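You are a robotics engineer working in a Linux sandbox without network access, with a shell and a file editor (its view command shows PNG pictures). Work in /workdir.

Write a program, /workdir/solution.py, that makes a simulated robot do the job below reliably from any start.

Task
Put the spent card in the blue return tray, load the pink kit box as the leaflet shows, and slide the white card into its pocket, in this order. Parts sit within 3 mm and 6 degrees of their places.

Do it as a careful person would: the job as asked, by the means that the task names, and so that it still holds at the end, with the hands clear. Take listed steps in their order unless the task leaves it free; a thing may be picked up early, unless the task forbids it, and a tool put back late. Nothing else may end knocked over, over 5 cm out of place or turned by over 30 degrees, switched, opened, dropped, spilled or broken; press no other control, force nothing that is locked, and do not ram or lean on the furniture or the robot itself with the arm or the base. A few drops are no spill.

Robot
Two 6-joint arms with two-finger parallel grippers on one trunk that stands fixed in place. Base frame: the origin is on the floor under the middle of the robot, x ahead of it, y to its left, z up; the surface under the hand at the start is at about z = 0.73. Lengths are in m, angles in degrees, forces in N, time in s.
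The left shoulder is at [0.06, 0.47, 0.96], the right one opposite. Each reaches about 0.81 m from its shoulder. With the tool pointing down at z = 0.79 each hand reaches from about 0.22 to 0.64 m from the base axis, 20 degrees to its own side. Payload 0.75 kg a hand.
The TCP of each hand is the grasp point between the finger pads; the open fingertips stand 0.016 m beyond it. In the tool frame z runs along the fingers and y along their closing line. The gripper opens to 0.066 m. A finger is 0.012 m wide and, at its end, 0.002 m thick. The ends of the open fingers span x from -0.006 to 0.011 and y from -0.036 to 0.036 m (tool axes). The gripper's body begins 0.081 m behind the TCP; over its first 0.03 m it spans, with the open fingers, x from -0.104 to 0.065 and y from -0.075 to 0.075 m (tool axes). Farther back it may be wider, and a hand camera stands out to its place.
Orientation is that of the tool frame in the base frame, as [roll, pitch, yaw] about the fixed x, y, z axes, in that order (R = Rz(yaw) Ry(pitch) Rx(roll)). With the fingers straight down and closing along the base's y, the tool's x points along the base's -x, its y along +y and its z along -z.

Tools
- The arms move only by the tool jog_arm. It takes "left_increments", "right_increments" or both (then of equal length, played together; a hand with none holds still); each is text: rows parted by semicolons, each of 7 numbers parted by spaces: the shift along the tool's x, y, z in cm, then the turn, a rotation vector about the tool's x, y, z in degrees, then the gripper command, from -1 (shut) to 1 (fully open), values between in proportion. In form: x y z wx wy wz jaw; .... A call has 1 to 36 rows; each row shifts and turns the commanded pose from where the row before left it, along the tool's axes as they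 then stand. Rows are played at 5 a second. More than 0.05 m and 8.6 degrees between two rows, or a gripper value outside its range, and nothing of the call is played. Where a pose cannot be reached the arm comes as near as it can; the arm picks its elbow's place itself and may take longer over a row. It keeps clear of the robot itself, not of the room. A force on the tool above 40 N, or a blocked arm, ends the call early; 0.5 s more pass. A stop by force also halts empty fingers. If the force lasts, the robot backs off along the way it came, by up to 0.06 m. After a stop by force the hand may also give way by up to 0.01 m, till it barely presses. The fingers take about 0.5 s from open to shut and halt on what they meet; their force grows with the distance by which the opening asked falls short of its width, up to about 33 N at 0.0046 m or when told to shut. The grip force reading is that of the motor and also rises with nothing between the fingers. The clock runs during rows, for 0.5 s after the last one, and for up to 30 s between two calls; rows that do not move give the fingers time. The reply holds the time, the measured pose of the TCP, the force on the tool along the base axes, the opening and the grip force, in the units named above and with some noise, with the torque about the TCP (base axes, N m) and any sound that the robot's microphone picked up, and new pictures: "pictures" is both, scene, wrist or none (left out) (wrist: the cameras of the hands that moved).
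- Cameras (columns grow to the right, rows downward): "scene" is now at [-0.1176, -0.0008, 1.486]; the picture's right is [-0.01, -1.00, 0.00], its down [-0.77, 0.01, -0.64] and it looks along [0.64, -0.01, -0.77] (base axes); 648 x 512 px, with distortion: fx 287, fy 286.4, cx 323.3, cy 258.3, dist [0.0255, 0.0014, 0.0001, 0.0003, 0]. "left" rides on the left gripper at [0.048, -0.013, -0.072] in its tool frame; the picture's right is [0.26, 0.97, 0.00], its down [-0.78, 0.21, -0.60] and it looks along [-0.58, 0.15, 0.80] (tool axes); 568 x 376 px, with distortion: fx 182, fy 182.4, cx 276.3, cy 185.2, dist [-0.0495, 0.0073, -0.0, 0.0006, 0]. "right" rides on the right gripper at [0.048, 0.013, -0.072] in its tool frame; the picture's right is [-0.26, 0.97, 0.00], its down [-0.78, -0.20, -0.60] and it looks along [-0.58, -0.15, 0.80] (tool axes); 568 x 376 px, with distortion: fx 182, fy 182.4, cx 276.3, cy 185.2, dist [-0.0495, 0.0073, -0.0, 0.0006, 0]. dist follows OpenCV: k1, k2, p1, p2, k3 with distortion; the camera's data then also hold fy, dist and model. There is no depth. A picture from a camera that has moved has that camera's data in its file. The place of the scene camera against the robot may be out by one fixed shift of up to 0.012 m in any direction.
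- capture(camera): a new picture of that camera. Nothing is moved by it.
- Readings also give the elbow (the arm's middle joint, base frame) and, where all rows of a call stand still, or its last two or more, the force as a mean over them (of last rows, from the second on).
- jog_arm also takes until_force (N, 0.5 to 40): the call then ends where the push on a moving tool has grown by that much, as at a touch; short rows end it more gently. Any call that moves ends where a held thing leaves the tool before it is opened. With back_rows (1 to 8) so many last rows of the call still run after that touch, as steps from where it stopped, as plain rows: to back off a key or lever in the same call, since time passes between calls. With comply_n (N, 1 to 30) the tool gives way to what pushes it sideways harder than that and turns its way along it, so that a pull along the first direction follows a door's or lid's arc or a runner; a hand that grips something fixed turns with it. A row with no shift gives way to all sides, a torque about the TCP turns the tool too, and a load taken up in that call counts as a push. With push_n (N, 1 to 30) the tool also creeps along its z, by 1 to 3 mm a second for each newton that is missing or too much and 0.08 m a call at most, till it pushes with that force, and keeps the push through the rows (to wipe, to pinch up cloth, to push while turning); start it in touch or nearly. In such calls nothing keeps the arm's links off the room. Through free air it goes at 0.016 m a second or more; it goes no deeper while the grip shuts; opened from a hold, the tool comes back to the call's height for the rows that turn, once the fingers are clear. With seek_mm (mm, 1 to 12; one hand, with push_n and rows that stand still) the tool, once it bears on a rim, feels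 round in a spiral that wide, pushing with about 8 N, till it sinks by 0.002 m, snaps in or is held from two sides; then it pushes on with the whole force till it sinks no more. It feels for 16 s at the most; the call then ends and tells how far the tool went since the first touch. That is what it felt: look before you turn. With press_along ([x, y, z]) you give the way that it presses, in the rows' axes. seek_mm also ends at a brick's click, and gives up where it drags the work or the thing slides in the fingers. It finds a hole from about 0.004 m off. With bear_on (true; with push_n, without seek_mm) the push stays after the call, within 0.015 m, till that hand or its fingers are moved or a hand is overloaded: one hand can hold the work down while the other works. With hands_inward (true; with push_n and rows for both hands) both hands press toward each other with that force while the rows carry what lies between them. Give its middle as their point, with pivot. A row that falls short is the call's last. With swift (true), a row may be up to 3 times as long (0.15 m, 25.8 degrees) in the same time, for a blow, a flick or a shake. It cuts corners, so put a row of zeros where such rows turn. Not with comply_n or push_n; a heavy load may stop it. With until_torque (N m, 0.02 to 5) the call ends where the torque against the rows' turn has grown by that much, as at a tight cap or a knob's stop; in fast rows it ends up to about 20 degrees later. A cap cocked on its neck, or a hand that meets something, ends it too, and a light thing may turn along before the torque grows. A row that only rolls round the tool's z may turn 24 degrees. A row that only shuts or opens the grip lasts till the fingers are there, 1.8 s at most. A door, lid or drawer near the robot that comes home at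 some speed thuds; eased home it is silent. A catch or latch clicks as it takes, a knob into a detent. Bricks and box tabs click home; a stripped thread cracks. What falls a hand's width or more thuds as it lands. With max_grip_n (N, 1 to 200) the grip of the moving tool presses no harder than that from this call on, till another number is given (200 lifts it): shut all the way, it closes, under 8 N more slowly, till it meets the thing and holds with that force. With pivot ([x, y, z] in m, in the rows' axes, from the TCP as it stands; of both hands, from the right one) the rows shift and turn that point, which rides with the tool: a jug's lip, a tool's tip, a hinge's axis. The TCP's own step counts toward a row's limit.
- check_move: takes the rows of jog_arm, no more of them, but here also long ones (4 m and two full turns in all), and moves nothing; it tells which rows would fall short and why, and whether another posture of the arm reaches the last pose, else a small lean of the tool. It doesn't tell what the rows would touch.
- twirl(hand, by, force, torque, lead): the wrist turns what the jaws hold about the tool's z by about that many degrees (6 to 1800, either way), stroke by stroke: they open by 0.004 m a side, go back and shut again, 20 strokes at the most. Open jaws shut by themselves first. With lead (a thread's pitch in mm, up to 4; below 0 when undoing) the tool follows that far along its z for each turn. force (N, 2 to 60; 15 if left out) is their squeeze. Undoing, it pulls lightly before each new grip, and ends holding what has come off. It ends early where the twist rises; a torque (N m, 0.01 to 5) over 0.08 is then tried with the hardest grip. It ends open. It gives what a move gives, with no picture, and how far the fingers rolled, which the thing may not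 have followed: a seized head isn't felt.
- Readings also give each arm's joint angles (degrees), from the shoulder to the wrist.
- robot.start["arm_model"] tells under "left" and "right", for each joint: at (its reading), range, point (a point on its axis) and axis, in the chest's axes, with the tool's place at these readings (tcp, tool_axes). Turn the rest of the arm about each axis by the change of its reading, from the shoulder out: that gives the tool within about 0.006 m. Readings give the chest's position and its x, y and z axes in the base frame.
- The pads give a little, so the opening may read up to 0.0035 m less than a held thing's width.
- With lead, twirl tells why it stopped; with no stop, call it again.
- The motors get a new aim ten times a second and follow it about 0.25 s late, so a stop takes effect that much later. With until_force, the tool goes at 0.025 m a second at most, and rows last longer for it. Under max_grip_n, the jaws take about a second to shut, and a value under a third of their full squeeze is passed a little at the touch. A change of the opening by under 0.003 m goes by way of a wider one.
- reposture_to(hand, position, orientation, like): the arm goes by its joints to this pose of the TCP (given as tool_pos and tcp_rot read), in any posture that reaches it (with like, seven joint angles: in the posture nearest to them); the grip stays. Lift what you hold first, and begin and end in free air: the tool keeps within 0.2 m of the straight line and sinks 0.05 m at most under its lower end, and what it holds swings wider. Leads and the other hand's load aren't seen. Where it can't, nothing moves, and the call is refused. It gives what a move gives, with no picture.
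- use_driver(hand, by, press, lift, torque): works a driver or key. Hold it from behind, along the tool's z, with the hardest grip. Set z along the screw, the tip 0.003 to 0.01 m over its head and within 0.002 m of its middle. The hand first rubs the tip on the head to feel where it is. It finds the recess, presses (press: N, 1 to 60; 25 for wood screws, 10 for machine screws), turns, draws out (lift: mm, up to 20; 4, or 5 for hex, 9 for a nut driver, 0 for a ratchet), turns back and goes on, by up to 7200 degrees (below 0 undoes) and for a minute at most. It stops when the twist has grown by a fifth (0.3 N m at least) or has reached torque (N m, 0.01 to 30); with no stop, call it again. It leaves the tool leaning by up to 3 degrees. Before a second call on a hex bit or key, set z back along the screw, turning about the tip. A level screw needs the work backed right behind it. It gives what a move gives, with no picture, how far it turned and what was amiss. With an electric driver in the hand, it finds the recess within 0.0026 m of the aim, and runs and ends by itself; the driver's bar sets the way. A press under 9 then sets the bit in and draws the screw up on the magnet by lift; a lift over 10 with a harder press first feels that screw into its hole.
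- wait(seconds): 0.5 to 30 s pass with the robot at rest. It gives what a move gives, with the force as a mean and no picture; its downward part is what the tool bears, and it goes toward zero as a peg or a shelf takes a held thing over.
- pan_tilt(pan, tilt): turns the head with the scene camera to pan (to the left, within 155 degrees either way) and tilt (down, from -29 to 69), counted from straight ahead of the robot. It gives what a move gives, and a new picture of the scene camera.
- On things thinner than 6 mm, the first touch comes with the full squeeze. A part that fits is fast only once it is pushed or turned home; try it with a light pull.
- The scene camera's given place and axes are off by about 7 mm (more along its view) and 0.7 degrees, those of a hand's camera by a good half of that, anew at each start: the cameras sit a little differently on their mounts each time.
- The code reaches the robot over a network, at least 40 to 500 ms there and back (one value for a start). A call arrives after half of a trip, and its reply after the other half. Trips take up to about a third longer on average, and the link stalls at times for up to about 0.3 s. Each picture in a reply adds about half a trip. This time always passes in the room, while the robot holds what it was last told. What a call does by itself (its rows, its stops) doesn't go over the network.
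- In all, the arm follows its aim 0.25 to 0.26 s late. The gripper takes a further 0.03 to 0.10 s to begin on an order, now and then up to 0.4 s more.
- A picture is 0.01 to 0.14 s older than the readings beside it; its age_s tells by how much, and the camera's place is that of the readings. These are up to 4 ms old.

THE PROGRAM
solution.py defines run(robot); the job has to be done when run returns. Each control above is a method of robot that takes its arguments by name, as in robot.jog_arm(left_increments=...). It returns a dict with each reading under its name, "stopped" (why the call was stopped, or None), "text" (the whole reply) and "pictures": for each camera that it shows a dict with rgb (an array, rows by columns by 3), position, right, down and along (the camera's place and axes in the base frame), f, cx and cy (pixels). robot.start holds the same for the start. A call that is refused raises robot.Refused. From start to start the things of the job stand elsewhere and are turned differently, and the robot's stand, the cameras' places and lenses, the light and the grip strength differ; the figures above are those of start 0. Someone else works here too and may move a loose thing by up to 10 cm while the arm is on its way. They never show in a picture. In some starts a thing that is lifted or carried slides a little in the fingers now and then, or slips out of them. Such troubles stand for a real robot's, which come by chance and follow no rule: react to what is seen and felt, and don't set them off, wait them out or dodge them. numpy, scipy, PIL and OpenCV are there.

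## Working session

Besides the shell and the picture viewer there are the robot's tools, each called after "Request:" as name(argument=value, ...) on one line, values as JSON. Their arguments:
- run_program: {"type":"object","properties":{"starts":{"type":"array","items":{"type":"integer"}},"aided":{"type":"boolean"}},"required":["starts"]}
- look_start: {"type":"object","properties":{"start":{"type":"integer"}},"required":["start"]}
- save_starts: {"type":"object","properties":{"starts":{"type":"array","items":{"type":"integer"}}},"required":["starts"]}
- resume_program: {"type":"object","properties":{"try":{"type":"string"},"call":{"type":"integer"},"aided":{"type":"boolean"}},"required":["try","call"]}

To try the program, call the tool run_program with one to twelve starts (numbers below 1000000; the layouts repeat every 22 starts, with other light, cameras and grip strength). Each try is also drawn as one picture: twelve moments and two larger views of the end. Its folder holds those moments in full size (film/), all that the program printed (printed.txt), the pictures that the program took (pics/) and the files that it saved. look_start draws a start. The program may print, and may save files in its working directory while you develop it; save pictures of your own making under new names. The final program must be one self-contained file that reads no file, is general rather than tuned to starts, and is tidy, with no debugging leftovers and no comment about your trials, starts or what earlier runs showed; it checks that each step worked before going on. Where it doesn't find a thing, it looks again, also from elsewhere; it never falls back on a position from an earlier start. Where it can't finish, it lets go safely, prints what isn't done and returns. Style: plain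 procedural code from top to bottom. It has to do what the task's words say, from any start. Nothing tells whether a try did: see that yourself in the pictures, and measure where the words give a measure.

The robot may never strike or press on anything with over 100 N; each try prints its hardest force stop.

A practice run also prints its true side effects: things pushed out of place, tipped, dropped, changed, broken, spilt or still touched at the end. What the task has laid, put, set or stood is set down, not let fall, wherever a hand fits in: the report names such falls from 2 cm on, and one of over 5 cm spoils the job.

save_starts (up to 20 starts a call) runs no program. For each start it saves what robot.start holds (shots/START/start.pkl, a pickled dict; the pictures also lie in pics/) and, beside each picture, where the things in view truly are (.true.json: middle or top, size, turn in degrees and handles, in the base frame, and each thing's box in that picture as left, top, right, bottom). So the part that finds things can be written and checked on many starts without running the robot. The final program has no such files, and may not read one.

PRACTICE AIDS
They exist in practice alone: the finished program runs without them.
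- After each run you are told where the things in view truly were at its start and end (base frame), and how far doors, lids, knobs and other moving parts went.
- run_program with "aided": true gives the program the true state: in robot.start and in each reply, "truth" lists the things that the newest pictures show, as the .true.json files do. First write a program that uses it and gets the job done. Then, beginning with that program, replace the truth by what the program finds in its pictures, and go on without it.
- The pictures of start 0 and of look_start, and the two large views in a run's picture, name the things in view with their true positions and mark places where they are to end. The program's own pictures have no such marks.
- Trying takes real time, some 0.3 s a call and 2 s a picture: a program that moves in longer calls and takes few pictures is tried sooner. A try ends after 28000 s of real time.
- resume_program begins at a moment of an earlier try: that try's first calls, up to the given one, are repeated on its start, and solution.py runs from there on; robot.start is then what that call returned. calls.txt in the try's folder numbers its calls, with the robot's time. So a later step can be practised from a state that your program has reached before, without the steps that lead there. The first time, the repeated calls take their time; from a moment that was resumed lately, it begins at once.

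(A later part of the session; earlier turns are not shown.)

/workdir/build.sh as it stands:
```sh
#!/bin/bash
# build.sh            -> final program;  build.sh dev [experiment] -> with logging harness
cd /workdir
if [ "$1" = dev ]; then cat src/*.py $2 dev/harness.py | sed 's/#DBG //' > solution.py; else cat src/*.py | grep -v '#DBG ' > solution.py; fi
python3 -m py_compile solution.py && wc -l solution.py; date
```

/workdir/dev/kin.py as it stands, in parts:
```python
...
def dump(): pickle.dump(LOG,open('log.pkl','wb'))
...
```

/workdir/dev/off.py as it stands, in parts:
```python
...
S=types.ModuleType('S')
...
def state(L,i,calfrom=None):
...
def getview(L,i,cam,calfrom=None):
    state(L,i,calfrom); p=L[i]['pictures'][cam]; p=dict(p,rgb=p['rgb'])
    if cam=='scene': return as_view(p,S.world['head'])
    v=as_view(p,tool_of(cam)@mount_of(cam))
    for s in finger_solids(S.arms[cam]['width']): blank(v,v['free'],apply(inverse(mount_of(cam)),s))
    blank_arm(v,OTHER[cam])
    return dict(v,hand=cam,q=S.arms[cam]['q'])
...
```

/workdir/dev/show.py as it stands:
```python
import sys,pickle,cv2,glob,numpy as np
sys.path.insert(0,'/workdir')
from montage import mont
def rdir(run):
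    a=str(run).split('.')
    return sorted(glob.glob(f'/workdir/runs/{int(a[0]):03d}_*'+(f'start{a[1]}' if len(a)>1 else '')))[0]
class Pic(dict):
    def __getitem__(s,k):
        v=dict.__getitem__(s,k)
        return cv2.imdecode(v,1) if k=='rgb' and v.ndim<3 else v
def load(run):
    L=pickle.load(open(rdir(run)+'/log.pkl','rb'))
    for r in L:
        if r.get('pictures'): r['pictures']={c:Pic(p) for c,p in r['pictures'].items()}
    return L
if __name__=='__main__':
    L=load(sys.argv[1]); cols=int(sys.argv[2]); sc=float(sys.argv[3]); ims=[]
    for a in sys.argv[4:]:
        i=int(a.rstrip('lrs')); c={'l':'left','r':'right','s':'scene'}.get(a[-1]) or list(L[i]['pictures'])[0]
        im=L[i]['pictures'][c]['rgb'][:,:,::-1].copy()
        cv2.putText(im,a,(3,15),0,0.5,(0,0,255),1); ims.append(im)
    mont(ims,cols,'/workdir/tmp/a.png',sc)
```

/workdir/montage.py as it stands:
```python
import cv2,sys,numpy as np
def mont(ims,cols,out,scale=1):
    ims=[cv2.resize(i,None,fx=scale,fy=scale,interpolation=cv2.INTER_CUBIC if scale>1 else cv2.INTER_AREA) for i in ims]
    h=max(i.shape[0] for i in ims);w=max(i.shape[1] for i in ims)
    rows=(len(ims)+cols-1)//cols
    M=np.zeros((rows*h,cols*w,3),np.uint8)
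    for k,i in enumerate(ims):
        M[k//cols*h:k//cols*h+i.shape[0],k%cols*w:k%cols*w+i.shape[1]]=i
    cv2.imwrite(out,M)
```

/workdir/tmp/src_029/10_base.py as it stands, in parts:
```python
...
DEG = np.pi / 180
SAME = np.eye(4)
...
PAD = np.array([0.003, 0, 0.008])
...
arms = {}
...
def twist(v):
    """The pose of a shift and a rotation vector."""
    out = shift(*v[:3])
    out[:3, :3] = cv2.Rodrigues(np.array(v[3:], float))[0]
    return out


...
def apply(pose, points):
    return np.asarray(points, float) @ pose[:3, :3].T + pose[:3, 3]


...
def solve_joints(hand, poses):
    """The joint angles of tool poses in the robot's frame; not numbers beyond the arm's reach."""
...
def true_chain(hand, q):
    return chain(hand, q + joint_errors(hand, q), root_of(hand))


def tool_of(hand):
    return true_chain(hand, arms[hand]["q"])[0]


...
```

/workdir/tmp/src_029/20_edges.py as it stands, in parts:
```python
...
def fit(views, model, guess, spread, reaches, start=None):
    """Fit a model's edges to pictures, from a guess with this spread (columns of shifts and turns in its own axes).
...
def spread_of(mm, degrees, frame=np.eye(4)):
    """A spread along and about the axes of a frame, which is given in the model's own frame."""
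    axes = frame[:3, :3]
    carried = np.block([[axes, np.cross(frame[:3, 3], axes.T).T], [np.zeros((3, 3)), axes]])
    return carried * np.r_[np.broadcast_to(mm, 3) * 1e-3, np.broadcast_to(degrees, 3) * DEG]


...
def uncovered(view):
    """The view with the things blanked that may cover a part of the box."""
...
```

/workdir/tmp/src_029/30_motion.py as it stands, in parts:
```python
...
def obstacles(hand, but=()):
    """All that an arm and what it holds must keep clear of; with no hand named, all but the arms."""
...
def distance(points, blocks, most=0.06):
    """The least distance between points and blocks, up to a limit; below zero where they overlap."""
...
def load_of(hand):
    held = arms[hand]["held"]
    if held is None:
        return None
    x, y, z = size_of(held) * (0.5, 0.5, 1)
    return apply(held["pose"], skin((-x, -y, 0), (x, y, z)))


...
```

View /workdir/tmp/a.png

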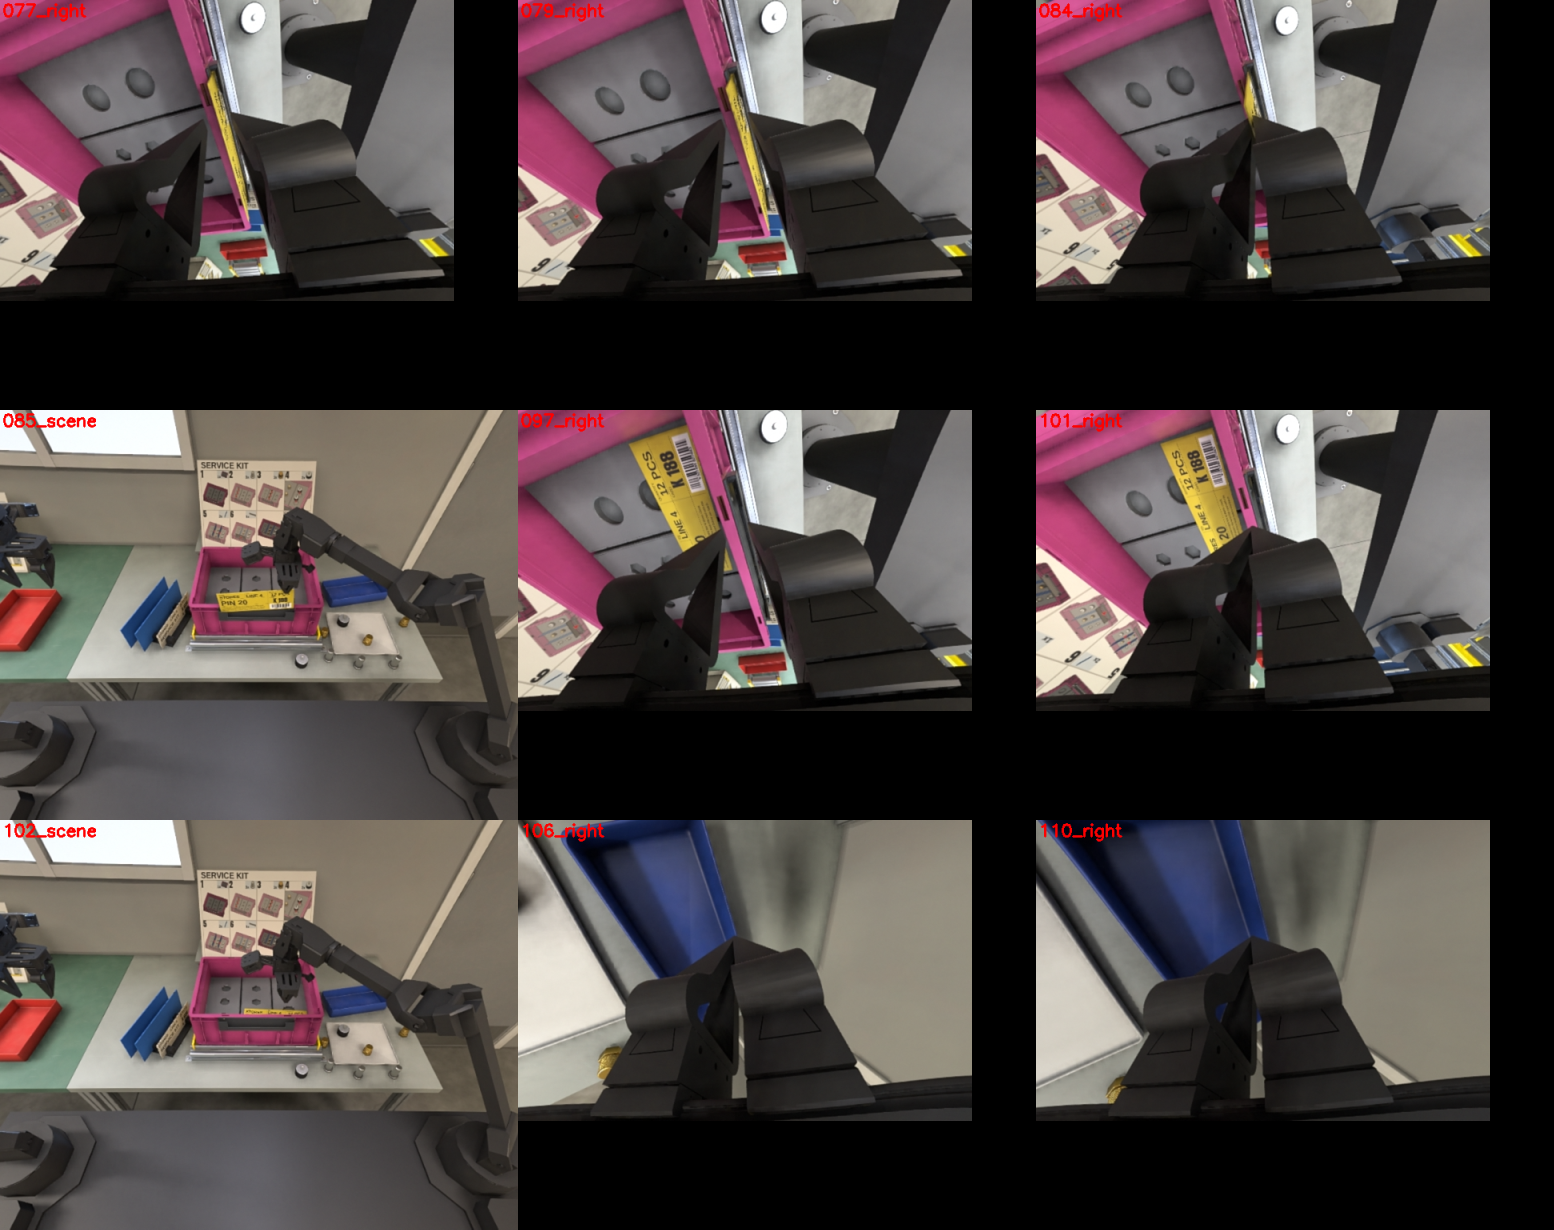

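```bash
cd /workdir; cat dev/drops.py; grep -l "held thing left" runs/*/printed.txt | wc -l; ls runs | wc -l; for f in $(grep -l "held thing left" runs/02[2-8]*/printed.txt); do echo -n "$f: "; grep -a -B40 "held thing left" $f | grep -a "PLAN\|held thing left" | grep -a -B1 "held thing left" | grep -a -v "^--" | cut -c1-75 | sed 's/Setback: the \(left\|right\) arm stopped in//; s/(.*| yaw[^)]*)//' | tr '\n' ' ' | cut -c1-200; echo; done
```

```text
import sys,glob,pickle,os,numpy as np
lo=int(sys.argv[1])
for d in sorted(glob.glob('/workdir/runs/*')):
    if int(os.path.basename(d)[:3])<lo or not os.path.exists(d+'/log.pkl'): continue
    try: L=pickle.load(open(d+'/log.pkl','rb'))
    except Exception as e: continue
    ev=[]; n=0; prev=None
    for i,r in enumerate(L):
        held=[t for t in r.get('things',[]) if t['at']=='hand']
        k=(held[0]['kind'],held[0]['hand']) if held else None
        if k and k!=prev: n+=1
        prev=k
        txt=r.get('text','')
        if 'left the tool' in txt or 'thud' in txt: ev.append('%d %s %s%s'%(i,k,r['tag'][12:26],' thud'*('thud' in txt)))
    print(os.path.basename(d),'carries',n,ev)
31
121
runs/024_start111/printed.txt:  row 19 (right hand): the held thing left  

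runs/024_start119/printed.txt:  row 14 (left hand): the held thing left th 

runs/024_start121/printed.txt:  row 19 (left hand): the held thing left th  row 10 (right hand): the held thing left   row 9 (right hand): the held thing left t 

runs/024_start122/printed.txt:  row 10 (left hand): the held thing left th 

runs/026_start131/printed.txt: [222] PLAN stopper  -4.6 right take [  row 1 (right hand): the held thing left t [427] PLAN bump stop  -3.7 right car  row 9 (right hand): the held thing left t 

runs/026_start134/printed.txt: [177] PLAN stopper  -0.3 right carry  row 1 (right hand): the held thing left t 

runs/027_start1/printed.txt: [412] PLAN stopper  -0.0 right carr  row 11 (right hand): the held thing left  [638] PLAN bump stop  -2.2 right ca  row 17 (right hand): the held thing left  

runs/027_start13/printed.txt: [822] PLAN stopper  -0.0 right car  row 16 (right hand): the held thing left  

runs/027_start16/printed.txt: [542] PLAN bump stop  -8.5 right ca  row 10 (right hand): the held thing left  

runs/027_start19/printed.txt: [548] PLAN stopper  -17.1 right take   row 1 (right hand): the held thing left t 

runs/027_start2/printed.txt: [542] PLAN bump stop  -0.0 right c  row 11 (right hand): the held thing left  

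runs/027_start7/printed.txt: [394] PLAN stopper  -5.0 right carr  row 1 (right hand): the held thing left t 

runs/028_start137/printed.txt: [355] PLAN bump stop  -9.3 right take   row 1 (right hand): the held thing left t 

runs/028_start139/printed.txt: [233] PLAN stopper  -2.9 left take   row 4 (left hand): the held thing left the 

runs/028_start142/printed.txt: [314] PLAN bump stop  -0.2 right carry  row 8 (right hand): the held thing left t [389] PLAN bump stop  -9.7 right ca  row 8 (right hand): the held thing left t 

runs/028_start146/printed.txt: [321] PLAN bump stop  -0.2 right car  row 30 (right hand): the held thing left  
```

```bash
cd /workdir; export OPENBLAS_NUM_THREADS=1; python3 dev/drops.py 10 | grep -v "\[\]" | cut -c1-220
```

```text
013_start13 carries 11 ["292 ('bump stop', 'right') travel<hover<p thud"]
013_start6 carries 7 ["223 ('stopper', 'left') travel<hover<p thud"]
013_start8 carries 2 ["95 ('pin', 'right') travel<hover<p thud"]
014_start5 carries 2 ["81 ('divider', 'left') travel<hover<p"]
014_start6 carries 3 ["91 ('divider', 'right') t_go<take<fill thud"]
015_start38 carries 9 ["215 ('stopper', 'left') travel<hover<p", "240 ('stopper', 'left') travel<hover<p", "263 ('stopper', 'right') glide<lower<pu thud", "265 ('stopper', 'right') ke_stock<achie"]
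018_start49 carries 1 ["69 ('spent card', 'right') glide<rise<tak thud"]
018_start50 carries 11 ["158 ('pin', 'right') glide<settle<l", "374 ('stopper', 'right') travel<hover<p thud", '375 None d<follow<trave thud']
018_start53 carries 22 ["445 ('bump stop', 'right') travel<hover<p"]
018_start62 carries 18 ["261 ('stopper', 'right') glide<rise<tak"]
021_start66 carries 19 ["96 ('pin', 'right') travel<hover<p", "254 ('stopper', 'right') travel<hover<p", "409 ('stopper', 'right') tempt<take_sto"]
021_start68 carries 15 ["246 ('stopper', 'right') travel<hover<p"]
021_start69 carries 19 ["216 ('stopper', 'left') travel<hover<p", "456 ('bump stop', 'right') travel<hover<p"]
021_start76 carries 16 ["192 ('stopper', 'left') travel<hover<p"]
026_start131 carries 17 ["233 ('stopper', 'right') tempt<take_sto", "428 ('bump stop', 'right') travel<hover<p"]
026_start134 carries 15 ["178 ('stopper', 'right') travel<hover<p"]
027_start0 carries 20 ['325 None follow<travel< thud', '836 None follow<travel< thud', '927 None follow<travel< thud']
027_start1 carries 22 ['297 None follow<travel< thud', '388 None follow<travel< thud', "413 ('stopper', 'right') follow<travel<", '501 None follow<travel< thud', '596 None follow<travel< thud', "639 ('bump stop', 'right'
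027_start13 carries 17 ["823 ('stopper', 'right') follow<travel<", '980 None follow<travel< thud', '1056 None follow<travel< thud']
027_start16 carries 19 ['479 None follow<travel< thud', "543 ('bump stop', 'right') follow<travel<"]
027_start18 carries 16 ['389 None follow<travel< thud']
027_start19 carries 22 ['117 None follow<travel< thud', '459 None follow<travel< thud', "557 ('stopper', 'right') tempt<take_sto"]
027_start2 carries 20 ['306 None follow<travel< thud', '359 None follow<travel< thud', '483 None follow<travel< thud', "543 ('bump stop', 'right') follow<travel<"]
027_start21 carries 19 ['211 None follow<travel< thud', '259 None follow<travel< thud', '474 None follow<travel< thud']
027_start3 carries 14 ['346 None follow<travel< thud', '463 None follow<travel< thud']
027_start7 carries 22 ["395 ('stopper', 'right') follow<travel<", '945 None follow<travel< thud', '1011 None follow<travel< thud', '1056 None follow<travel< thud']
028_start137 carries 16 ["364 ('bump stop', 'right') tempt<take_sto"]
028_start139 carries 16 ["241 ('stopper', 'left') glide<rise<tak"]
028_start142 carries 18 ["315 ('bump stop', 'right') travel<hover<p", "390 ('bump stop', 'right') travel<hover<p"]
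028_start146 carries 15 ["322 ('bump stop', 'right') travel<hover<p thud"]
```

```bash
cd /workdir; cat > dev/e16.py <<'E'

# experiment: the spent card only
_achieve=achieve
def achieve(goal):
    if goal['kind']=='spent card': _achieve(goal)
E
./build.sh dev dev/e16.py
```

```text
2327 solution.py
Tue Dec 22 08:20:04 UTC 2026
```

Request:
run_program(starts=[149], aided=true)

```text
start 149: the program ran to its end; ended at 226 s after 88 calls; force stops 0; side effects: none; picture: runs/030_start149/film.png
truly, at the start (base frame, m): spent card middle [0.418, 0.0, 0.907], turned -90.0 degrees; blue return tray top [0.667, -0.385, 0.733], turned -78.0 degrees; divider middle [0.525, 0.376, 0.786], turned -107.0 degrees; divider middle [0.511, 0.328, 0.786], turned -107.0 degrees; flanged pin middle [0.365, -0.236, 0.755], turned 118.0 degrees; flanged pin middle [0.341, -0.44, 0.755], turned 6.0 degrees; flanged pin middle [0.339, -0.326, 0.755], turned -82.0 degrees; hex stopper middle [0.511, -0.532, 0.747], turned -115.0 degrees; hex stopper middle [0.428, -0.378, 0.751], turned -56.0 degrees; hex stopper middle [0.461, -0.236, 0.747], turned 47.0 degrees; bump stop middle [0.346, -0.145, 0.753], turned 141.0 degrees; bump stop middle [0.512, -0.312, 0.757], turned -8.0 degrees; order card middle [0.496, 0.28, 0.775], turned -17.0 degrees; kit box middle [0.564, 0.0, 0.844], turned -90.0 degrees
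truly, at the end (base frame, m): spent card middle [0.674, -0.384, 0.735], turned 99.0 degrees; blue return tray top [0.666, -0.385, 0.733], turned -78.0 degrees; divider middle [0.525, 0.376, 0.786], turned -107.0 degrees; divider middle [0.511, 0.328, 0.786], turned -107.0 degrees; flanged pin middle [0.365, -0.236, 0.755], turned 118.0 degrees; flanged pin middle [0.341, -0.44, 0.755], turned 6.0 degrees; flanged pin middle [0.339, -0.326, 0.755], turned -82.0 degrees; hex stopper middle [0.511, -0.532, 0.747], turned -115.0 degrees; hex stopper middle [0.428, -0.378, 0.751], turned -56.0 degrees; hex stopper middle [0.461, -0.236, 0.747], turned 47.0 degrees; bump stop middle [0.346, -0.145, 0.753], turned 141.0 degrees; bump stop middle [0.512, -0.312, 0.757], turned -8.0 degrees; order card middle [0.496, 0.28, 0.775], turned -17.0 degrees; picking tray middle [0.47, -0.365, 0.735], turned -90.0 degrees; slotted stand middle [0.511, 0.328, 0.745], turned -107.0 degrees
```

```bash
cd /workdir; export OPENBLAS_NUM_THREADS=1; paste <(sed -n '50,70p' runs/029_start149/calls.txt) <(sed -n '50,70p' runs/030_start149/calls.txt); grep -a -A12 "PLAN spent" runs/030_start149/printed.txt | cut -c1-220 | head -24; python3 - <<'E'
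import sys; sys.path.insert(0,'/workdir/dev')
from off import *
L=load('30.149')
for i,r in enumerate(L):
    if r['tag'].startswith('play<follow<travel<hover'):
        state(L,i-1); h='right'; a=r['args']['right_increments']; st=pickle.loads(r['state']); P=st[1][h]['command']; th=S.arms[h]['held']
        for k,row in enumerate(a.split(';')):
            v=np.array(row.split(),float); P=P@twist(np.r_[v[:3]/100,v[3:6]*DEG]); q=solve_joints(h,P); T=true_chain(h,q)[0]
            print(i,k+1,'step %.1f cm %.1f deg'%(np.linalg.norm(v[:3]),np.linalg.norm(v[3:6])),S.fmt(T@th['pose']),'gap %.1f'%(1e3*distance(apply(T,load_of(h)),obstacles(h))))
E
```

```text
50 131.1 s capture	50 132.0 s capture
51 134.2 s jog_arm	51 135.0 s jog_arm
52 134.6 s capture	52 135.4 s capture
53 137.9 s jog_arm	53 138.6 s jog_arm
54 138.3 s capture	54 139.0 s capture
55 142.0 s jog_arm	55 142.8 s jog_arm
56 142.3 s capture	56 143.2 s capture
57 147.1 s jog_arm	57 147.8 s jog_arm
58 147.5 s capture	58 148.3 s capture
59 174.0 s jog_arm	59 167.1 s jog_arm
60 174.4 s capture	60 167.5 s capture
61 176.2 s jog_arm	61 169.2 s jog_arm
62 176.6 s capture	62 169.6 s capture
63 178.8 s jog_arm	63 171.8 s jog_arm
64 180.7 s jog_arm	64 173.7 s jog_arm
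65 183.4 s jog_arm	65 176.4 s jog_arm
66 183.8 s capture	66 176.8 s capture
67 184.5 s capture	67 177.4 s capture
68 189.6 s jog_arm	68 186.4 s jog_arm
69 190.9 s reposture_to	69 189.3 s jog_arm
70 194.8 s jog_arm	70 189.8 s capture
[58] PLAN spent card (-152.0 0.0 140.0 | yaw 90.0 lean 0.0) -3.4 right take [-80.   0.  59.] (-152.0 -77.0 207.0 | yaw -90.0 lean 180.0) -> goal (137.3 -375.7 -2.3 | yaw -78.1 lean 29.9)
[63]     settle [-0.19  0.58  0.43]
[67]   locate spent card (-152.8 1.2 199.7 | yaw 90.7 lean 0.6) moved [ 1.15  0.92  0.3   0.21 -0.43  0.65] 127 0.98 0.93 (272, 0.99) w 0.0
[67] PLAN spent card (-152.8 1.2 199.7 | yaw 90.7 lean 0.6) -0.8 right carry [-80.01   0.21  59.23] (88.8 -307.1 55.9 | yaw 101.4 lean 150.3) -> goal (137.3 -375.7 -2.3 | yaw -78.1 lean 29.9)
[70]   locate tray (96.9 -385.6 -4.1 | yaw 102.2 lean 0.1) moved [-1.35  3.5   1.16 -0.01 -0.03  0.29] 75 0.92 0.83 ('nobox', 0) 
[72]   locate spent card (138.2 -372.3 80.9 | yaw -76.8 lean 29.8) moved [-1.38  0.73 -1.74  0.01  1.33  0.51] 71 0.88 0.78 ('nobox', 0) w 0.0
[73]     settle [-1.01 -0.57 -0.73 -0.67 -0.5  -1.1 ]
[75]   locate spent card (132.6 -378.5 47.0 | yaw -78.6 lean 29.8) moved [ 0.2  -1.05 -0.46  0.14 -0.12 -0.65] 65 0.92 0.69 ('nobox', 0) w 0.0
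[76]     settle [-2.05 -0.24 -1.74 -1.81 -0.19 -1.4 ]
[76]     steer  tilt 0.2 el 75
[77]     settle [ 0.78  0.28 -0.77  0.95  0.32 -0.14]
[77]     steer  tilt 0.2 el 75
[78]     steer  tilt 0.2 el 75
[87]   yellow 0.9765529
[87]   truth [([104, -384, 4], 99.0, 90)]
Not in place: pin, pin, pin, stopper, stopper, stopper, bump stop, bump stop, divider, divider, white card.
68 1 step 2.0 cm 4.7 deg (-141.2 1.5 230.7 | yaw 86.4 lean 4.0) gap 37.5
68 2 step 0.4 cm 3.8 deg (-132.0 1.3 233.6 | yaw 82.7 lean 5.0) gap 38.5
68 3 step 0.4 cm 4.1 deg (-122.2 0.7 236.9 | yaw 78.7 lean 6.1) gap 39.7
68 4 step 0.5 cm 4.5 deg (-111.7 -0.5 240.5 | yaw 74.4 lean 7.3) gap 41.0
68 5 step 0.5 cm 4.9 deg (-100.4 -2.4 244.6 | yaw 69.7 lean 8.6) gap 42.6
68 6 step 0.6 cm 5.3 deg (-88.2 -5.1 249.3 | yaw 64.6 lean 9.9) gap 44.4
68 7 step 0.6 cm 5.9 deg (-75.2 -8.9 254.5 | yaw 58.8 lean 11.5) gap 46.8
68 8 step 0.7 cm 6.6 deg (-61.1 -14.2 260.4 | yaw 52.3 lean 13.2) gap 50.1
68 9 step 0.7 cm 6.7 deg (-47.3 -20.6 266.3 | yaw 45.6 lean 15.0) gap 54.3
68 10 step 0.7 cm 6.7 deg (-34.3 -27.9 272.3 | yaw 38.8 lean 16.7) gap 59.1
68 11 step 0.8 cm 6.7 deg (-22.0 -36.1 278.0 | yaw 31.9 lean 18.5) gap 60.0
68 12 step 0.8 cm 6.7 deg (-10.6 -45.0 283.6 | yaw 24.9 lean 20.2) gap 60.0
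68 13 step 0.8 cm 6.7 deg (-0.0 -54.5 288.9 | yaw 17.8 lean 22.0) gap 60.0
68 14 step 0.8 cm 6.7 deg (9.6 -64.5 293.9 | yaw 10.7 lean 23.8) gap 60.0
68 15 step 0.8 cm 6.7 deg (18.3 -74.9 298.5 | yaw 3.7 lean 25.5) gap 60.0
68 16 step 0.8 cm 6.7 deg (26.0 -85.5 302.8 | yaw -3.3 lean 27.3) gap 60.0
68 17 step 0.8 cm 6.7 deg (32.8 -96.3 306.7 | yaw -10.1 lean 29.1) gap 58.2
68 18 step 0.8 cm 6.7 deg (38.7 -107.1 310.1 | yaw -16.8 lean 30.8) gap 54.2
68 19 step 0.8 cm 6.7 deg (43.7 -117.8 313.2 | yaw -23.3 lean 32.6) gap 52.2
68 20 step 0.8 cm 6.7 deg (47.8 -128.2 315.9 | yaw -29.5 lean 34.4) gap 52.2
68 21 step 0.8 cm 6.7 deg (51.1 -138.2 318.2 | yaw -35.4 lean 36.1) gap 53.9
68 22 step 0.9 cm 6.7 deg (53.7 -147.8 320.1 | yaw -41.1 lean 37.9) gap 57.2
68 23 step 0.9 cm 6.7 deg (55.7 -156.8 321.8 | yaw -46.6 lean 39.7) gap 60.0
68 24 step 0.9 cm 6.7 deg (57.0 -165.2 323.3 | yaw -51.8 lean 41.4) gap 60.0
68 25 step 0.9 cm 6.7 deg (57.9 -172.9 324.5 | yaw -56.8 lean 43.2) gap 60.0
68 26 step 0.9 cm 6.7 deg (58.3 -179.9 325.7 | yaw -61.7 lean 44.9) gap 60.0
68 27 step 0.9 cm 6.7 deg (58.4 -186.0 326.9 | yaw -66.5 lean 46.7) gap 60.0
68 28 step 0.0 cm 0.2 deg (58.2 -186.0 326.7 | yaw -66.6 lean 46.7) gap 60.0
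68 29 step 4.2 cm 4.3 deg (70.4 -204.5 290.4 | yaw -68.6 lean 42.7) gap 60.0
68 30 step 2.3 cm 2.3 deg (79.6 -223.8 278.4 | yaw -70.0 lean 41.1) gap 60.0
68 31 step 2.3 cm 2.3 deg (88.0 -243.5 266.5 | yaw -71.3 lean 39.6) gap 60.0
68 32 step 2.3 cm 2.3 deg (95.5 -263.5 254.7 | yaw -72.6 lean 38.1) gap 60.0
68 33 step 2.3 cm 2.3 deg (102.2 -283.8 243.0 | yaw -73.8 lean 36.6) gap 60.0
68 34 step 2.3 cm 2.2 deg (108.0 -304.3 231.4 | yaw -74.9 lean 35.1) gap 55.2
68 35 step 2.3 cm 2.2 deg (113.0 -325.1 219.9 | yaw -76.0 lean 33.6) gap 48.0
68 36 step 2.3 cm 2.2 deg (117.0 -346.1 208.5 | yaw -77.1 lean 32.2) gap 53.0
69 1 step 2.3 cm 2.2 deg (-143.9 25.2 201.1 | yaw 90.5 lean 3.4) gap 8.7
69 2 step 1.3 cm 1.2 deg (-139.9 38.0 197.5 | yaw 90.5 lean 4.6) gap 3.3
69 3 step 1.9 cm 0.4 deg (-134.5 39.7 179.4 | yaw 90.4 lean 4.4) gap -2.7
69 4 step 1.9 cm 0.0 deg (-127.4 41.4 161.8 | yaw 90.4 lean 4.5) gap 3.8
69 5 step 1.9 cm 0.0 deg (-119.6 43.2 144.6 | yaw 90.4 lean 4.5) gap 10.9
69 6 step 1.9 cm 0.1 deg (-111.1 45.9 127.8 | yaw 90.3 lean 4.5) gap 14.8
69 7 step 1.9 cm 0.0 deg (-102.0 47.7 111.2 | yaw 90.3 lean 4.5) gap -1.8
69 8 step 1.2 cm 0.1 deg (-96.0 48.6 101.1 | yaw 90.3 lean 4.5) gap -11.8
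69 9 step 0.0 cm 0.0 deg (-96.0 48.6 101.1 | yaw 90.3 lean 4.5) gap -11.8
69 10 step 0.0 cm 0.0 deg (-96.0 48.6 101.1 | yaw 90.3 lean 4.5) gap -11.8
```

```bash
cd /workdir; export OPENBLAS_NUM_THREADS=1; cat > dev/bf.py <<'E'
import sys; sys.path.insert(0,'/workdir/dev')
from off import *
out=[]
for run in sys.argv[2:]:
    L=load(run); Q={}
    for i,r in enumerate(L):
        if i<45 or r['call']!='capture' or r['args']['camera']=='scene': continue
        h=r['args']['camera']; v=uncovered(getview(L,i,h,i)); tip=apply(tool_of(h),PAD)
        fs=[fit([v],box_edges,SAME,spread_of(20,4),(8,4,2.5,2)),fit([v],box_edges,SAME,spread_of(2.5,.5),(4,2.5,2)),fit([v],box_edges,SAME,spread_of(4,.8),(4.9,3,2,2))]
        out.append((run,i,h,r['tag'],tip,[(f['good'],f['share'],(apply(f['pose'],tip)-tip)*1e3) for f in fs]))
pickle.dump(out,open(sys.argv[1],'wb'))
E
(time python3 dev/bf.py tmp/bf1.pkl 28.135 28.136 28.137 28.138 28.139 28.140) 2>&1 | grep real & python3 dev/bf.py tmp/bf2.pkl 28.141 28.142 28.143 28.144 28.145 28.146; wait
cat > dev/bf2.py <<'E'
import pickle,numpy as np
np.set_printoptions(suppress=True,linewidth=200,precision=1)
O=sum((pickle.load(open(f'/workdir/tmp/bf{k}.pkl','rb')) for k in (1,2)),[])
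use=lambda f:f[0]>60 and f[1]>.5
for name,sel in (('lower',lambda o:'lower' in o[3]),('other',lambda o:'lower' not in o[3])):
    A=[o for o in O if sel(o)]; print(name,len(A))
    for k in range(3):
        d=np.array([np.linalg.norm(o[5][k][2]) for o in A if use(o[5][k])]); print('  ',k,'usable',len(d),'mean good %.1f'%np.mean([o[5][k][0] for o in A]),'shift pct',np.percentile(d,[50,90,99,100]),'n>3',(d>3).sum())
print('wide much better'); 
for o in O:
    w,t=o[5][0],o[5][1]
    if use(w) and w[0]>1.12*t[0]+3: print(o[0],o[1],o[2],o[3][15:40],o[4]*1e3,[(f[0],f[2]) for f in o[5]])
print('wide off')
for o in O:
    w,t=o[5][0],o[5][1]
    if use(w) and np.linalg.norm(w[2]-t[2])>3 and 'lower' in o[3]: print(o[0],o[1],o[2],o[4]*1e3,[(f[0],f[2]) for f in o[5]])
E
python3 dev/bf2.py | sed 's/array//g' | cut -c1-200 | head -90
```

```text
real	3m37.961s
lower 1413
   0 usable 1262 mean good 131.5 shift pct [ 1.1  3.2  8.4 27.1] n>3 145
   1 usable 1267 mean good 131.9 shift pct [0.9 1.9 3.5 5.1] n>3 20
   2 usable 1265 mean good 132.0 shift pct [1.  2.2 4.5 8.2] n>3 52
other 1050
   0 usable 450 mean good 82.8 shift pct [ 1.2  3.7 11.1 28.1] n>3 62
   1 usable 448 mean good 82.3 shift pct [1.  2.4 4.9 6. ] n>3 22
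   2 usable 448 mean good 82.5 shift pct [1.1 2.7 5.6 8.6] n>3 38
wide much better
28.138 240 right check_hold<lower<put<adva [ 72.8   2.7 127.3] [(76, ([ 1. ,  1.9, -1. ])), (64, ([ 1.1,  0.4, -0.5])), (75, ([ 1. ,  1.8, -1. ]))]
28.140 120 right check_hold<lower<put<adva [ -4.9 107.9 158.6] [(139, ([-0.6,  1.2,  3.4])), (104, ([-0.4,  1.5,  1.5])), (121, ([-0.1,  1.3,  2.4]))]
28.140 406 left check_seat<put<advance<at [-143.2   28.   244.5] [(143, ([-2.8, -0.8, -0.6])), (123, ([-0.4, -1. , -0. ])), (143, ([-2.7, -0.8, -0.7]))]
28.141 162 left check_hold<lower<put<adva [  1.2 109.4 134.8] [(113, ([ 3.6, -0.5, -0.5])), (96, ([ 1.2, -0.4, -0.5])), (94, ([ 1.6, -0.4, -0.4]))]
28.143 125 left check_seat<put<advance<at [ 76.8 113.3 169.3] [(147, ([10.7, -0.3,  0.2])), (75, ([ 3.3, -0.4,  0.4])), (79, ([ 6.8, -0.4,  0.4]))]
28.146 441 left check_hold<take<advance<a [-128.2  421.4  124.7] [(63, ([  3.2,  10.8, -25.8])), (3, ([ 1.1, -0.2,  2.6])), (3, ([ 1.4, -0.2,  3.3]))]
wide off
28.135 183 left [  7.  105.8 163. ] [(94, ([-4.2,  0.1, -0.6])), (134, ([-0.4,  0.2, -0.8])), (134, ([-0.4,  0.2, -0.9]))]
28.135 441 right [ -48.  -176.   293.5] [(127, ([-4.2, 26.7,  0.2])), (114, ([0.2, 3.4, 0.9])), (119, ([0.2, 6.5, 1.2]))]
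28.135 477 right [-89.5 -40.9 297. ] [(142, ([ 5.5, -1.9,  1.8])), (141, ([ 2.6, -0.2,  0.4])), (141, ([ 3.4, -0.5,  0.7]))]
28.135 481 right [-90.2 -40.9 296.4] [(112, ([ 7.7, -0.3,  0.9])), (113, ([ 3.9, -1.5,  0.4])), (113, ([ 5.3, -1.6,  0.6]))]
28.135 486 right [-90.2 -40.8 295.7] [(109, ([ 8.6, -2.3,  0.7])), (111, ([ 4.8, -1.7,  0.2])), (110, ([ 6.6, -2.3,  0.4]))]
28.135 490 right [-90.1 -40.7 295.4] [(126, ([ 2. , -4.8,  1.1])), (132, ([ 0.3, -0.8,  0.8])), (130, ([ 0.8, -1.9,  1. ]))]
28.135 525 right [-226.4 -110.1  293.4] [(120, ([-2.9,  1.2,  2.6])), (119, ([-1. ,  0.4, -0.1])), (119, ([-1.7,  0.7,  0.8]))]
28.136 199 left [-67.9 110.6 134.3] [(65, ([ 1.3, -0.2,  0.7])), (67, ([-1.8, -0.2,  0.4])), (67, ([-1.8, -0.2,  0.4]))]
28.136 534 right [-237.8 -102.1  295.2] [(111, ([-3. ,  1.4,  2.6])), (109, ([-0.8,  0.4,  0.3])), (110, ([-1.5,  0.6,  1.1]))]
28.137 119 right [-73.1 -59.2 172. ] [(126, ([ 1.5, -1.2,  1.5])), (130, ([-0.3, -0.1, -0.8])), (131, ([-0.4, -0.2, -0.8]))]
28.137 262 right [ -3.6  -3.3 152.1] [(96, ([ 5.6, -2.3, -3.4])), (92, ([ 1.4, -2. , -2.4])), (97, ([ 1.6, -2. , -2.8]))]
28.137 295 right [ -0.6  -0.1 142.3] [(96, ([ 4.2, -0.8,  0. ])), (100, ([ 1.2, -0.7,  0.3])), (94, ([-1.6, -0.5,  0.6]))]
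28.137 513 right [ -60.5 -185.5  294.3] [(119, ([-3.7, 26.8, -0.4])), (108, ([0.7, 4.7, 0.6])), (113, ([0.8, 8.1, 0.9]))]
28.137 562 right [-43.8 -75.6 296.5] [(134, ([-2.3,  7.3,  0.8])), (132, ([-1.3,  4.1,  0.8])), (135, ([-1.8,  5.9,  0.8]))]
28.137 582 left [-155.7   29.6  271.5] [(86, ([ 3.4, -4.9,  0.9])), (84, ([-0.1, -1.8, -1.4])), (85, ([ 0.1, -2.6, -1.6]))]
28.137 586 left [-161.4   27.5  256.9] [(75, ([ 4.2, -4.3,  2.4])), (76, ([ 0.7, -1.6, -0.6])), (76, ([ 1. , -2.2, -0.7]))]
28.137 591 left [-161.    26.   248.4] [(78, ([ 1.3, -3.9,  1. ])), (72, ([-0. , -1. , -0.6])), (72, ([ 0.2, -1.8, -0.5]))]
28.137 597 left [-156.6   25.9  240.7] [(64, ([ 4.1, -7.4,  6.3])), (64, ([-0.7, -1.6, -0.4])), (64, ([-0.8, -2.5, -0.2]))]
28.137 598 right [-242.5 -117.1  294.3] [(115, ([-3. ,  1.4,  2.9])), (114, ([-1. ,  0.7,  0.6])), (115, ([-1.7,  0.9,  1.3]))]
28.137 603 right [-242.6 -117.2  294.1] [(122, ([-2.9,  1.4,  3.3])), (121, ([-0.9,  0.6,  1.1])), (123, ([-1.5,  0.8,  1.7]))]
28.138 503 right [-41.7 -65.2 288.9] [(95, ([-2.2,  3.2, -0.3])), (96, ([-1.1,  0.3, -0.1])), (96, ([-1.5,  0.8, -0.2]))]
28.138 529 right [-210.7  -81.3  320.9] [(157, ([ 2.4, -3.3, -5.7])), (154, ([ 0.9, -0.7, -1.6])), (156, ([ 1.4, -1.5, -2.8]))]
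28.138 533 right [-211.2  -81.5  320.2] [(158, ([ 2.1, -3.5, -5.4])), (158, ([ 0.7, -1.1, -1.8])), (157, ([ 1.1, -1.8, -2.9]))]
28.138 537 right [-211.8  -81.3  319.7] [(159, ([ 1.5, -2.9, -4.9])), (159, ([ 0.3, -0.9, -1.9])), (160, ([ 0.7, -1.5, -2.9]))]
28.138 541 right [-211.9  -81.2  319.2] [(157, ([ 1.8, -3.1, -5.3])), (157, ([ 0.4, -0.9, -2. ])), (155, ([ 0.8, -1.6, -3.1]))]
28.138 548 right [-211.9  -81.   318.6] [(159, ([ 1.8, -2.8, -4.9])), (155, ([ 0.5, -0.6, -1.7])), (157, ([ 0.9, -1.4, -2.9]))]
28.138 553 right [-212.1  -81.3  318.1] [(137, ([ 1.6, -3.5, -4.9])), (137, ([ 0.3, -1.2, -1.5])), (136, ([ 0.6, -1.8, -2.4]))]
28.138 557 right [-211.8  -81.1  317.8] [(132, ([ 1.3, -2.8, -3.6])), (133, ([ 0.2, -0.9, -0.7])), (133, ([ 0.5, -1.5, -1.5]))]
28.139 97 right [-69.9 -55.3 170.8] [(150, ([1.6, 0.2, 2.8])), (178, ([-0.3,  1.1,  0.1])), (178, ([-0.3,  1.1,  0.1]))]
28.139 140 right [-71.8 -55.2 170.2] [(149, ([ 1.5, -0.1,  2.2])), (170, ([-0.3,  0.7, -0.7])), (170, ([-0.4,  0.7, -0.7]))]
28.139 418 right [ -45.7 -181.1  294.5] [(146, ([-3.7,  5.6, -1.6])), (147, ([-0.2,  2.2,  0.3])), (147, ([-0.8,  3.5,  0.1]))]
28.139 422 right [ -45.8 -181.3  294.2] [(162, ([-4.8,  6.8, -1.9])), (165, ([-0.9,  3.6,  0.3])), (166, ([-1.3,  5.2,  0.1]))]
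28.139 463 right [-89.8 -42.9 300.6] [(105, ([5. , 2.1, 0.9])), (103, ([2.2, 0. , 0.4])), (104, ([3.2, 0.5, 0.6]))]
28.139 493 right [-225.1 -114.7  300.3] [(97, ([-2.2,  1.6,  2.6])), (95, ([-0.1,  0.5,  0.2])), (95, ([-0.6,  0.8,  0.8]))]
28.139 502 left [-161.3   -2.7  247.1] [(64, ([ 1.4, -5.9, -0.7])), (65, ([ 1.1, -1.1, -0.7])), (66, ([ 1.4, -1.9, -0.7]))]
28.139 508 left [-155.5   -1.8  238.9] [(61, ([ 1.3, -5. , -0.4])), (62, ([ 0.6, -1. , -0.3])), (62, ([ 0.8, -1.8, -0.3]))]
28.140 563 left [-161.    59.1  256.9] [(63, ([ 0.7, -2.8,  3.2])), (64, ([-0.7, -1.4,  0.5])), (63, ([-1. , -1.5,  0.7]))]
28.141 120 left [ 71.  109.3 136. ] [(78, ([-5.6, -0.5,  0.8])), (102, ([ 0.5, -0.1,  0.2])), (102, ([ 0.5, -0.1,  0.2]))]
28.141 160 left [ -1.1 111.1 155.7] [(115, ([-3.2,  0.4,  1.8])), (151, ([0.7, 0.6, 0.6])), (150, ([0.7, 0.6, 0.6]))]
28.141 183 right [ -0.8  54.5 144.5] [(116, ([ 4.5, -0.4, -0.1])), (118, ([ 1.2,  0.2, -0.3])), (115, ([ 1.2,  0.3, -0.4]))]
28.141 508 right [ -45.3 -177.8  291. ] [(106, ([-0.1,  5.8,  0.3])), (109, ([0.4, 2. , 0.3])), (108, ([0.5, 2.5, 0.3]))]
28.141 515 right [ -45.3 -177.7  290.8] [(122, ([-1. , 11.6,  0.9])), (123, ([0.9, 2.6, 0.9])), (124, ([0.7, 4.5, 1.1]))]
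28.141 519 right [ -45.5 -178.   290.6] [(134, ([-2.4, 14.5,  0.1])), (134, ([0.3, 2.7, 0.6])), (135, ([-0.1,  5.4,  0.8]))]
28.142 541 right [-39.8 -65.5 302.3] [(99, ([-5.6,  0.5, -1.8])), (98, ([-0.3,  0.5,  0.3])), (97, ([-0.7,  0.5,  0.2]))]
28.142 561 left [-156.3   25.4  272. ] [(90, ([ 2.4, -3.9,  0. ])), (89, ([ 0.3, -2.3, -1.5])), (89, ([ 0.5, -2.6, -1.6]))]
28.142 565 left [-162.6   28.2  256.3] [(77, ([ 5.7, -4.1,  3.2])), (76, ([ 1.1, -0.9, -0.8])), (76, ([ 1.6, -1.5, -0.8]))]
28.142 570 left [-161.6   27.5  248.3] [(73, ([ 3.2, -3.6,  0.8])), (72, ([ 0.5, -1. , -1.2])), (72, ([ 1.2, -1.2, -1.3]))]
28.142 575 left [-156.8   29.2  238.2] [(63, ([ 4.7, -5.8,  4.3])), (62, ([ 0.7, -0.7, -0.5])), (63, ([ 0.8, -1.6, -0.7]))]
28.142 584 left [-161.3   29.2  245.6] [(76, ([ 4.9, -3.1,  2.5])), (74, ([ 1., -1., -1.])), (75, ([ 1.3, -1.1, -1. ]))]
28.142 590 left [-155.4   29.4  240.8] [(71, ([ 6.1, -4.2,  3.8])), (70, ([ 1.4, -0.7, -0.5])), (73, ([ 2.1, -1.1, -0.5]))]
28.143 117 left [ 71.9 109.4 135.7] [(72, ([-8.2, -0.3,  1. ])), (98, ([0.4, 0. , 0.4])), (98, ([0.4, 0. , 0.4]))]
28.143 155 left [ -1.  109.7 156.7] [(116, ([-2.7,  0.8,  2.5])), (153, ([0.6, 0.9, 1.4])), (151, ([0.6, 0.9, 1.4]))]
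28.143 363 right [ -49.4 -175.9  297.1] [(121, ([-1.1,  9.3, -0. ])), (121, ([0.7, 2.3, 0.2])), (121, ([0.5, 4. , 0.3]))]
28.143 376 right [ -50.  -176.   296.4] [(119, ([-0.5,  7.3,  0.6])), (120, ([0.5, 2.3, 0.5])), (120, ([0.5, 3.7, 0.7]))]
28.143 386 right [ -49.7 -176.2  295.8] [(131, ([-1.8, 12.9,  0.4])), (134, ([0.2, 2.7, 0.5])), (132, ([-0.1,  4.9,  0.6]))]
28.143 390 right [ -49.5 -176.7  295.5] [(137, ([-2.2, 11.5, -0.2])), (136, ([0.2, 2.5, 0.2])), (137, ([-0.2,  4.6,  0.3]))]
28.143 494 right [-226.7 -112.8  300.7] [(104, ([10.1,  1.5, 11.1])), (105, ([0.2, 0.1, 0.7])), (105, ([0.1, 0.1, 0.8]))]
28.143 497 left [-159.3   -1.   254.5] [(69, ([ 3.2, -4.6, -1.4])), (67, ([ 1.9, -1. , -1.1])), (68, ([ 2.5, -1.7, -1.2]))]
28.144 541 right [-43.  -68.  295.3] [(115, ([-1.1,  3.8,  0.2])), (115, ([0.2, 0.6, 0.1])), (115, ([-0.1,  0.8,  0.1]))]
28.144 579 right [-233.7 -104.   299. ] [(94, ([-4. ,  2.7,  4.1])), (123, ([-0.9,  1. ,  0.9])), (95, ([-1.4,  1.1,  1.3]))]
28.144 583 right [-234.3 -103.9  297.5] [(100, ([-2.7,  1.7,  2. ])), (130, ([-0.7,  0.9, -0.2])), (131, ([-1.3,  1.3,  0.3]))]
28.144 607 right [-234.6 -104.3  295.1] [(121, ([-2.6,  1.2,  2.5])), (154, ([-0.5,  0.3,  0.3])), (153, ([-1.1,  0.6,  0.9]))]
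28.145 501 right [-237.  -104.3  295. ] [(112, ([8.5, 3.2, 8.7])), (118, ([-0.1,  0.4,  0.6])), (117, ([-0.5,  0.6,  1. ]))]
28.145 505 right [-239.7 -104.6  294. ] [(112, ([-4. ,  0.9,  1.9])), (113, ([-1.4, -0.5, -0.7])), (112, ([-2. , -0.2, -0.1]))]
28.145 510 right [-238.2 -104.7  293.2] [(116, ([-2.7,  1.3,  2.5])), (120, ([-0.3,  0. ,  0.1])), (118, ([-0.9,  0.3,  0.6]))]
28.146 141 right [-73.   52.2 171.9] [(127, ([2.6, 0.3, 2.6])), (121, ([0.3, 1.2, 0.7])), (122, ([0.4, 1.3, 0.7]))]
28.146 474 right [-47.5 -73.2 300.6] [(113, ([-6.5,  3.3, -2.6])), (115, ([-1.3,  2.5,  0.3])), (113, ([-2.3,  3.1, -0.3]))]
28.146 484 right [-47.4 -73.3 299.9] [(118, ([-6.1,  3. , -2.3])), (119, ([-1.6,  2.2,  0.2])), (118, ([-2.5,  2.5, -0.2]))]
28.146 489 right [-47.2 -73.3 299.4] [(124, ([-5.7,  3.1, -2.2])), (122, ([-1.3,  2.3,  0.2])), (124, ([-2.2,  2.9, -0.2]))]
28.146 515 right [-237.  -107.5  297.4] [(118, ([ 1.6,  1.4, -3.5])), (120, ([-0.1,  1. , -0.5])), (124, ([ 0.1,  1.4, -1. ]))]
```

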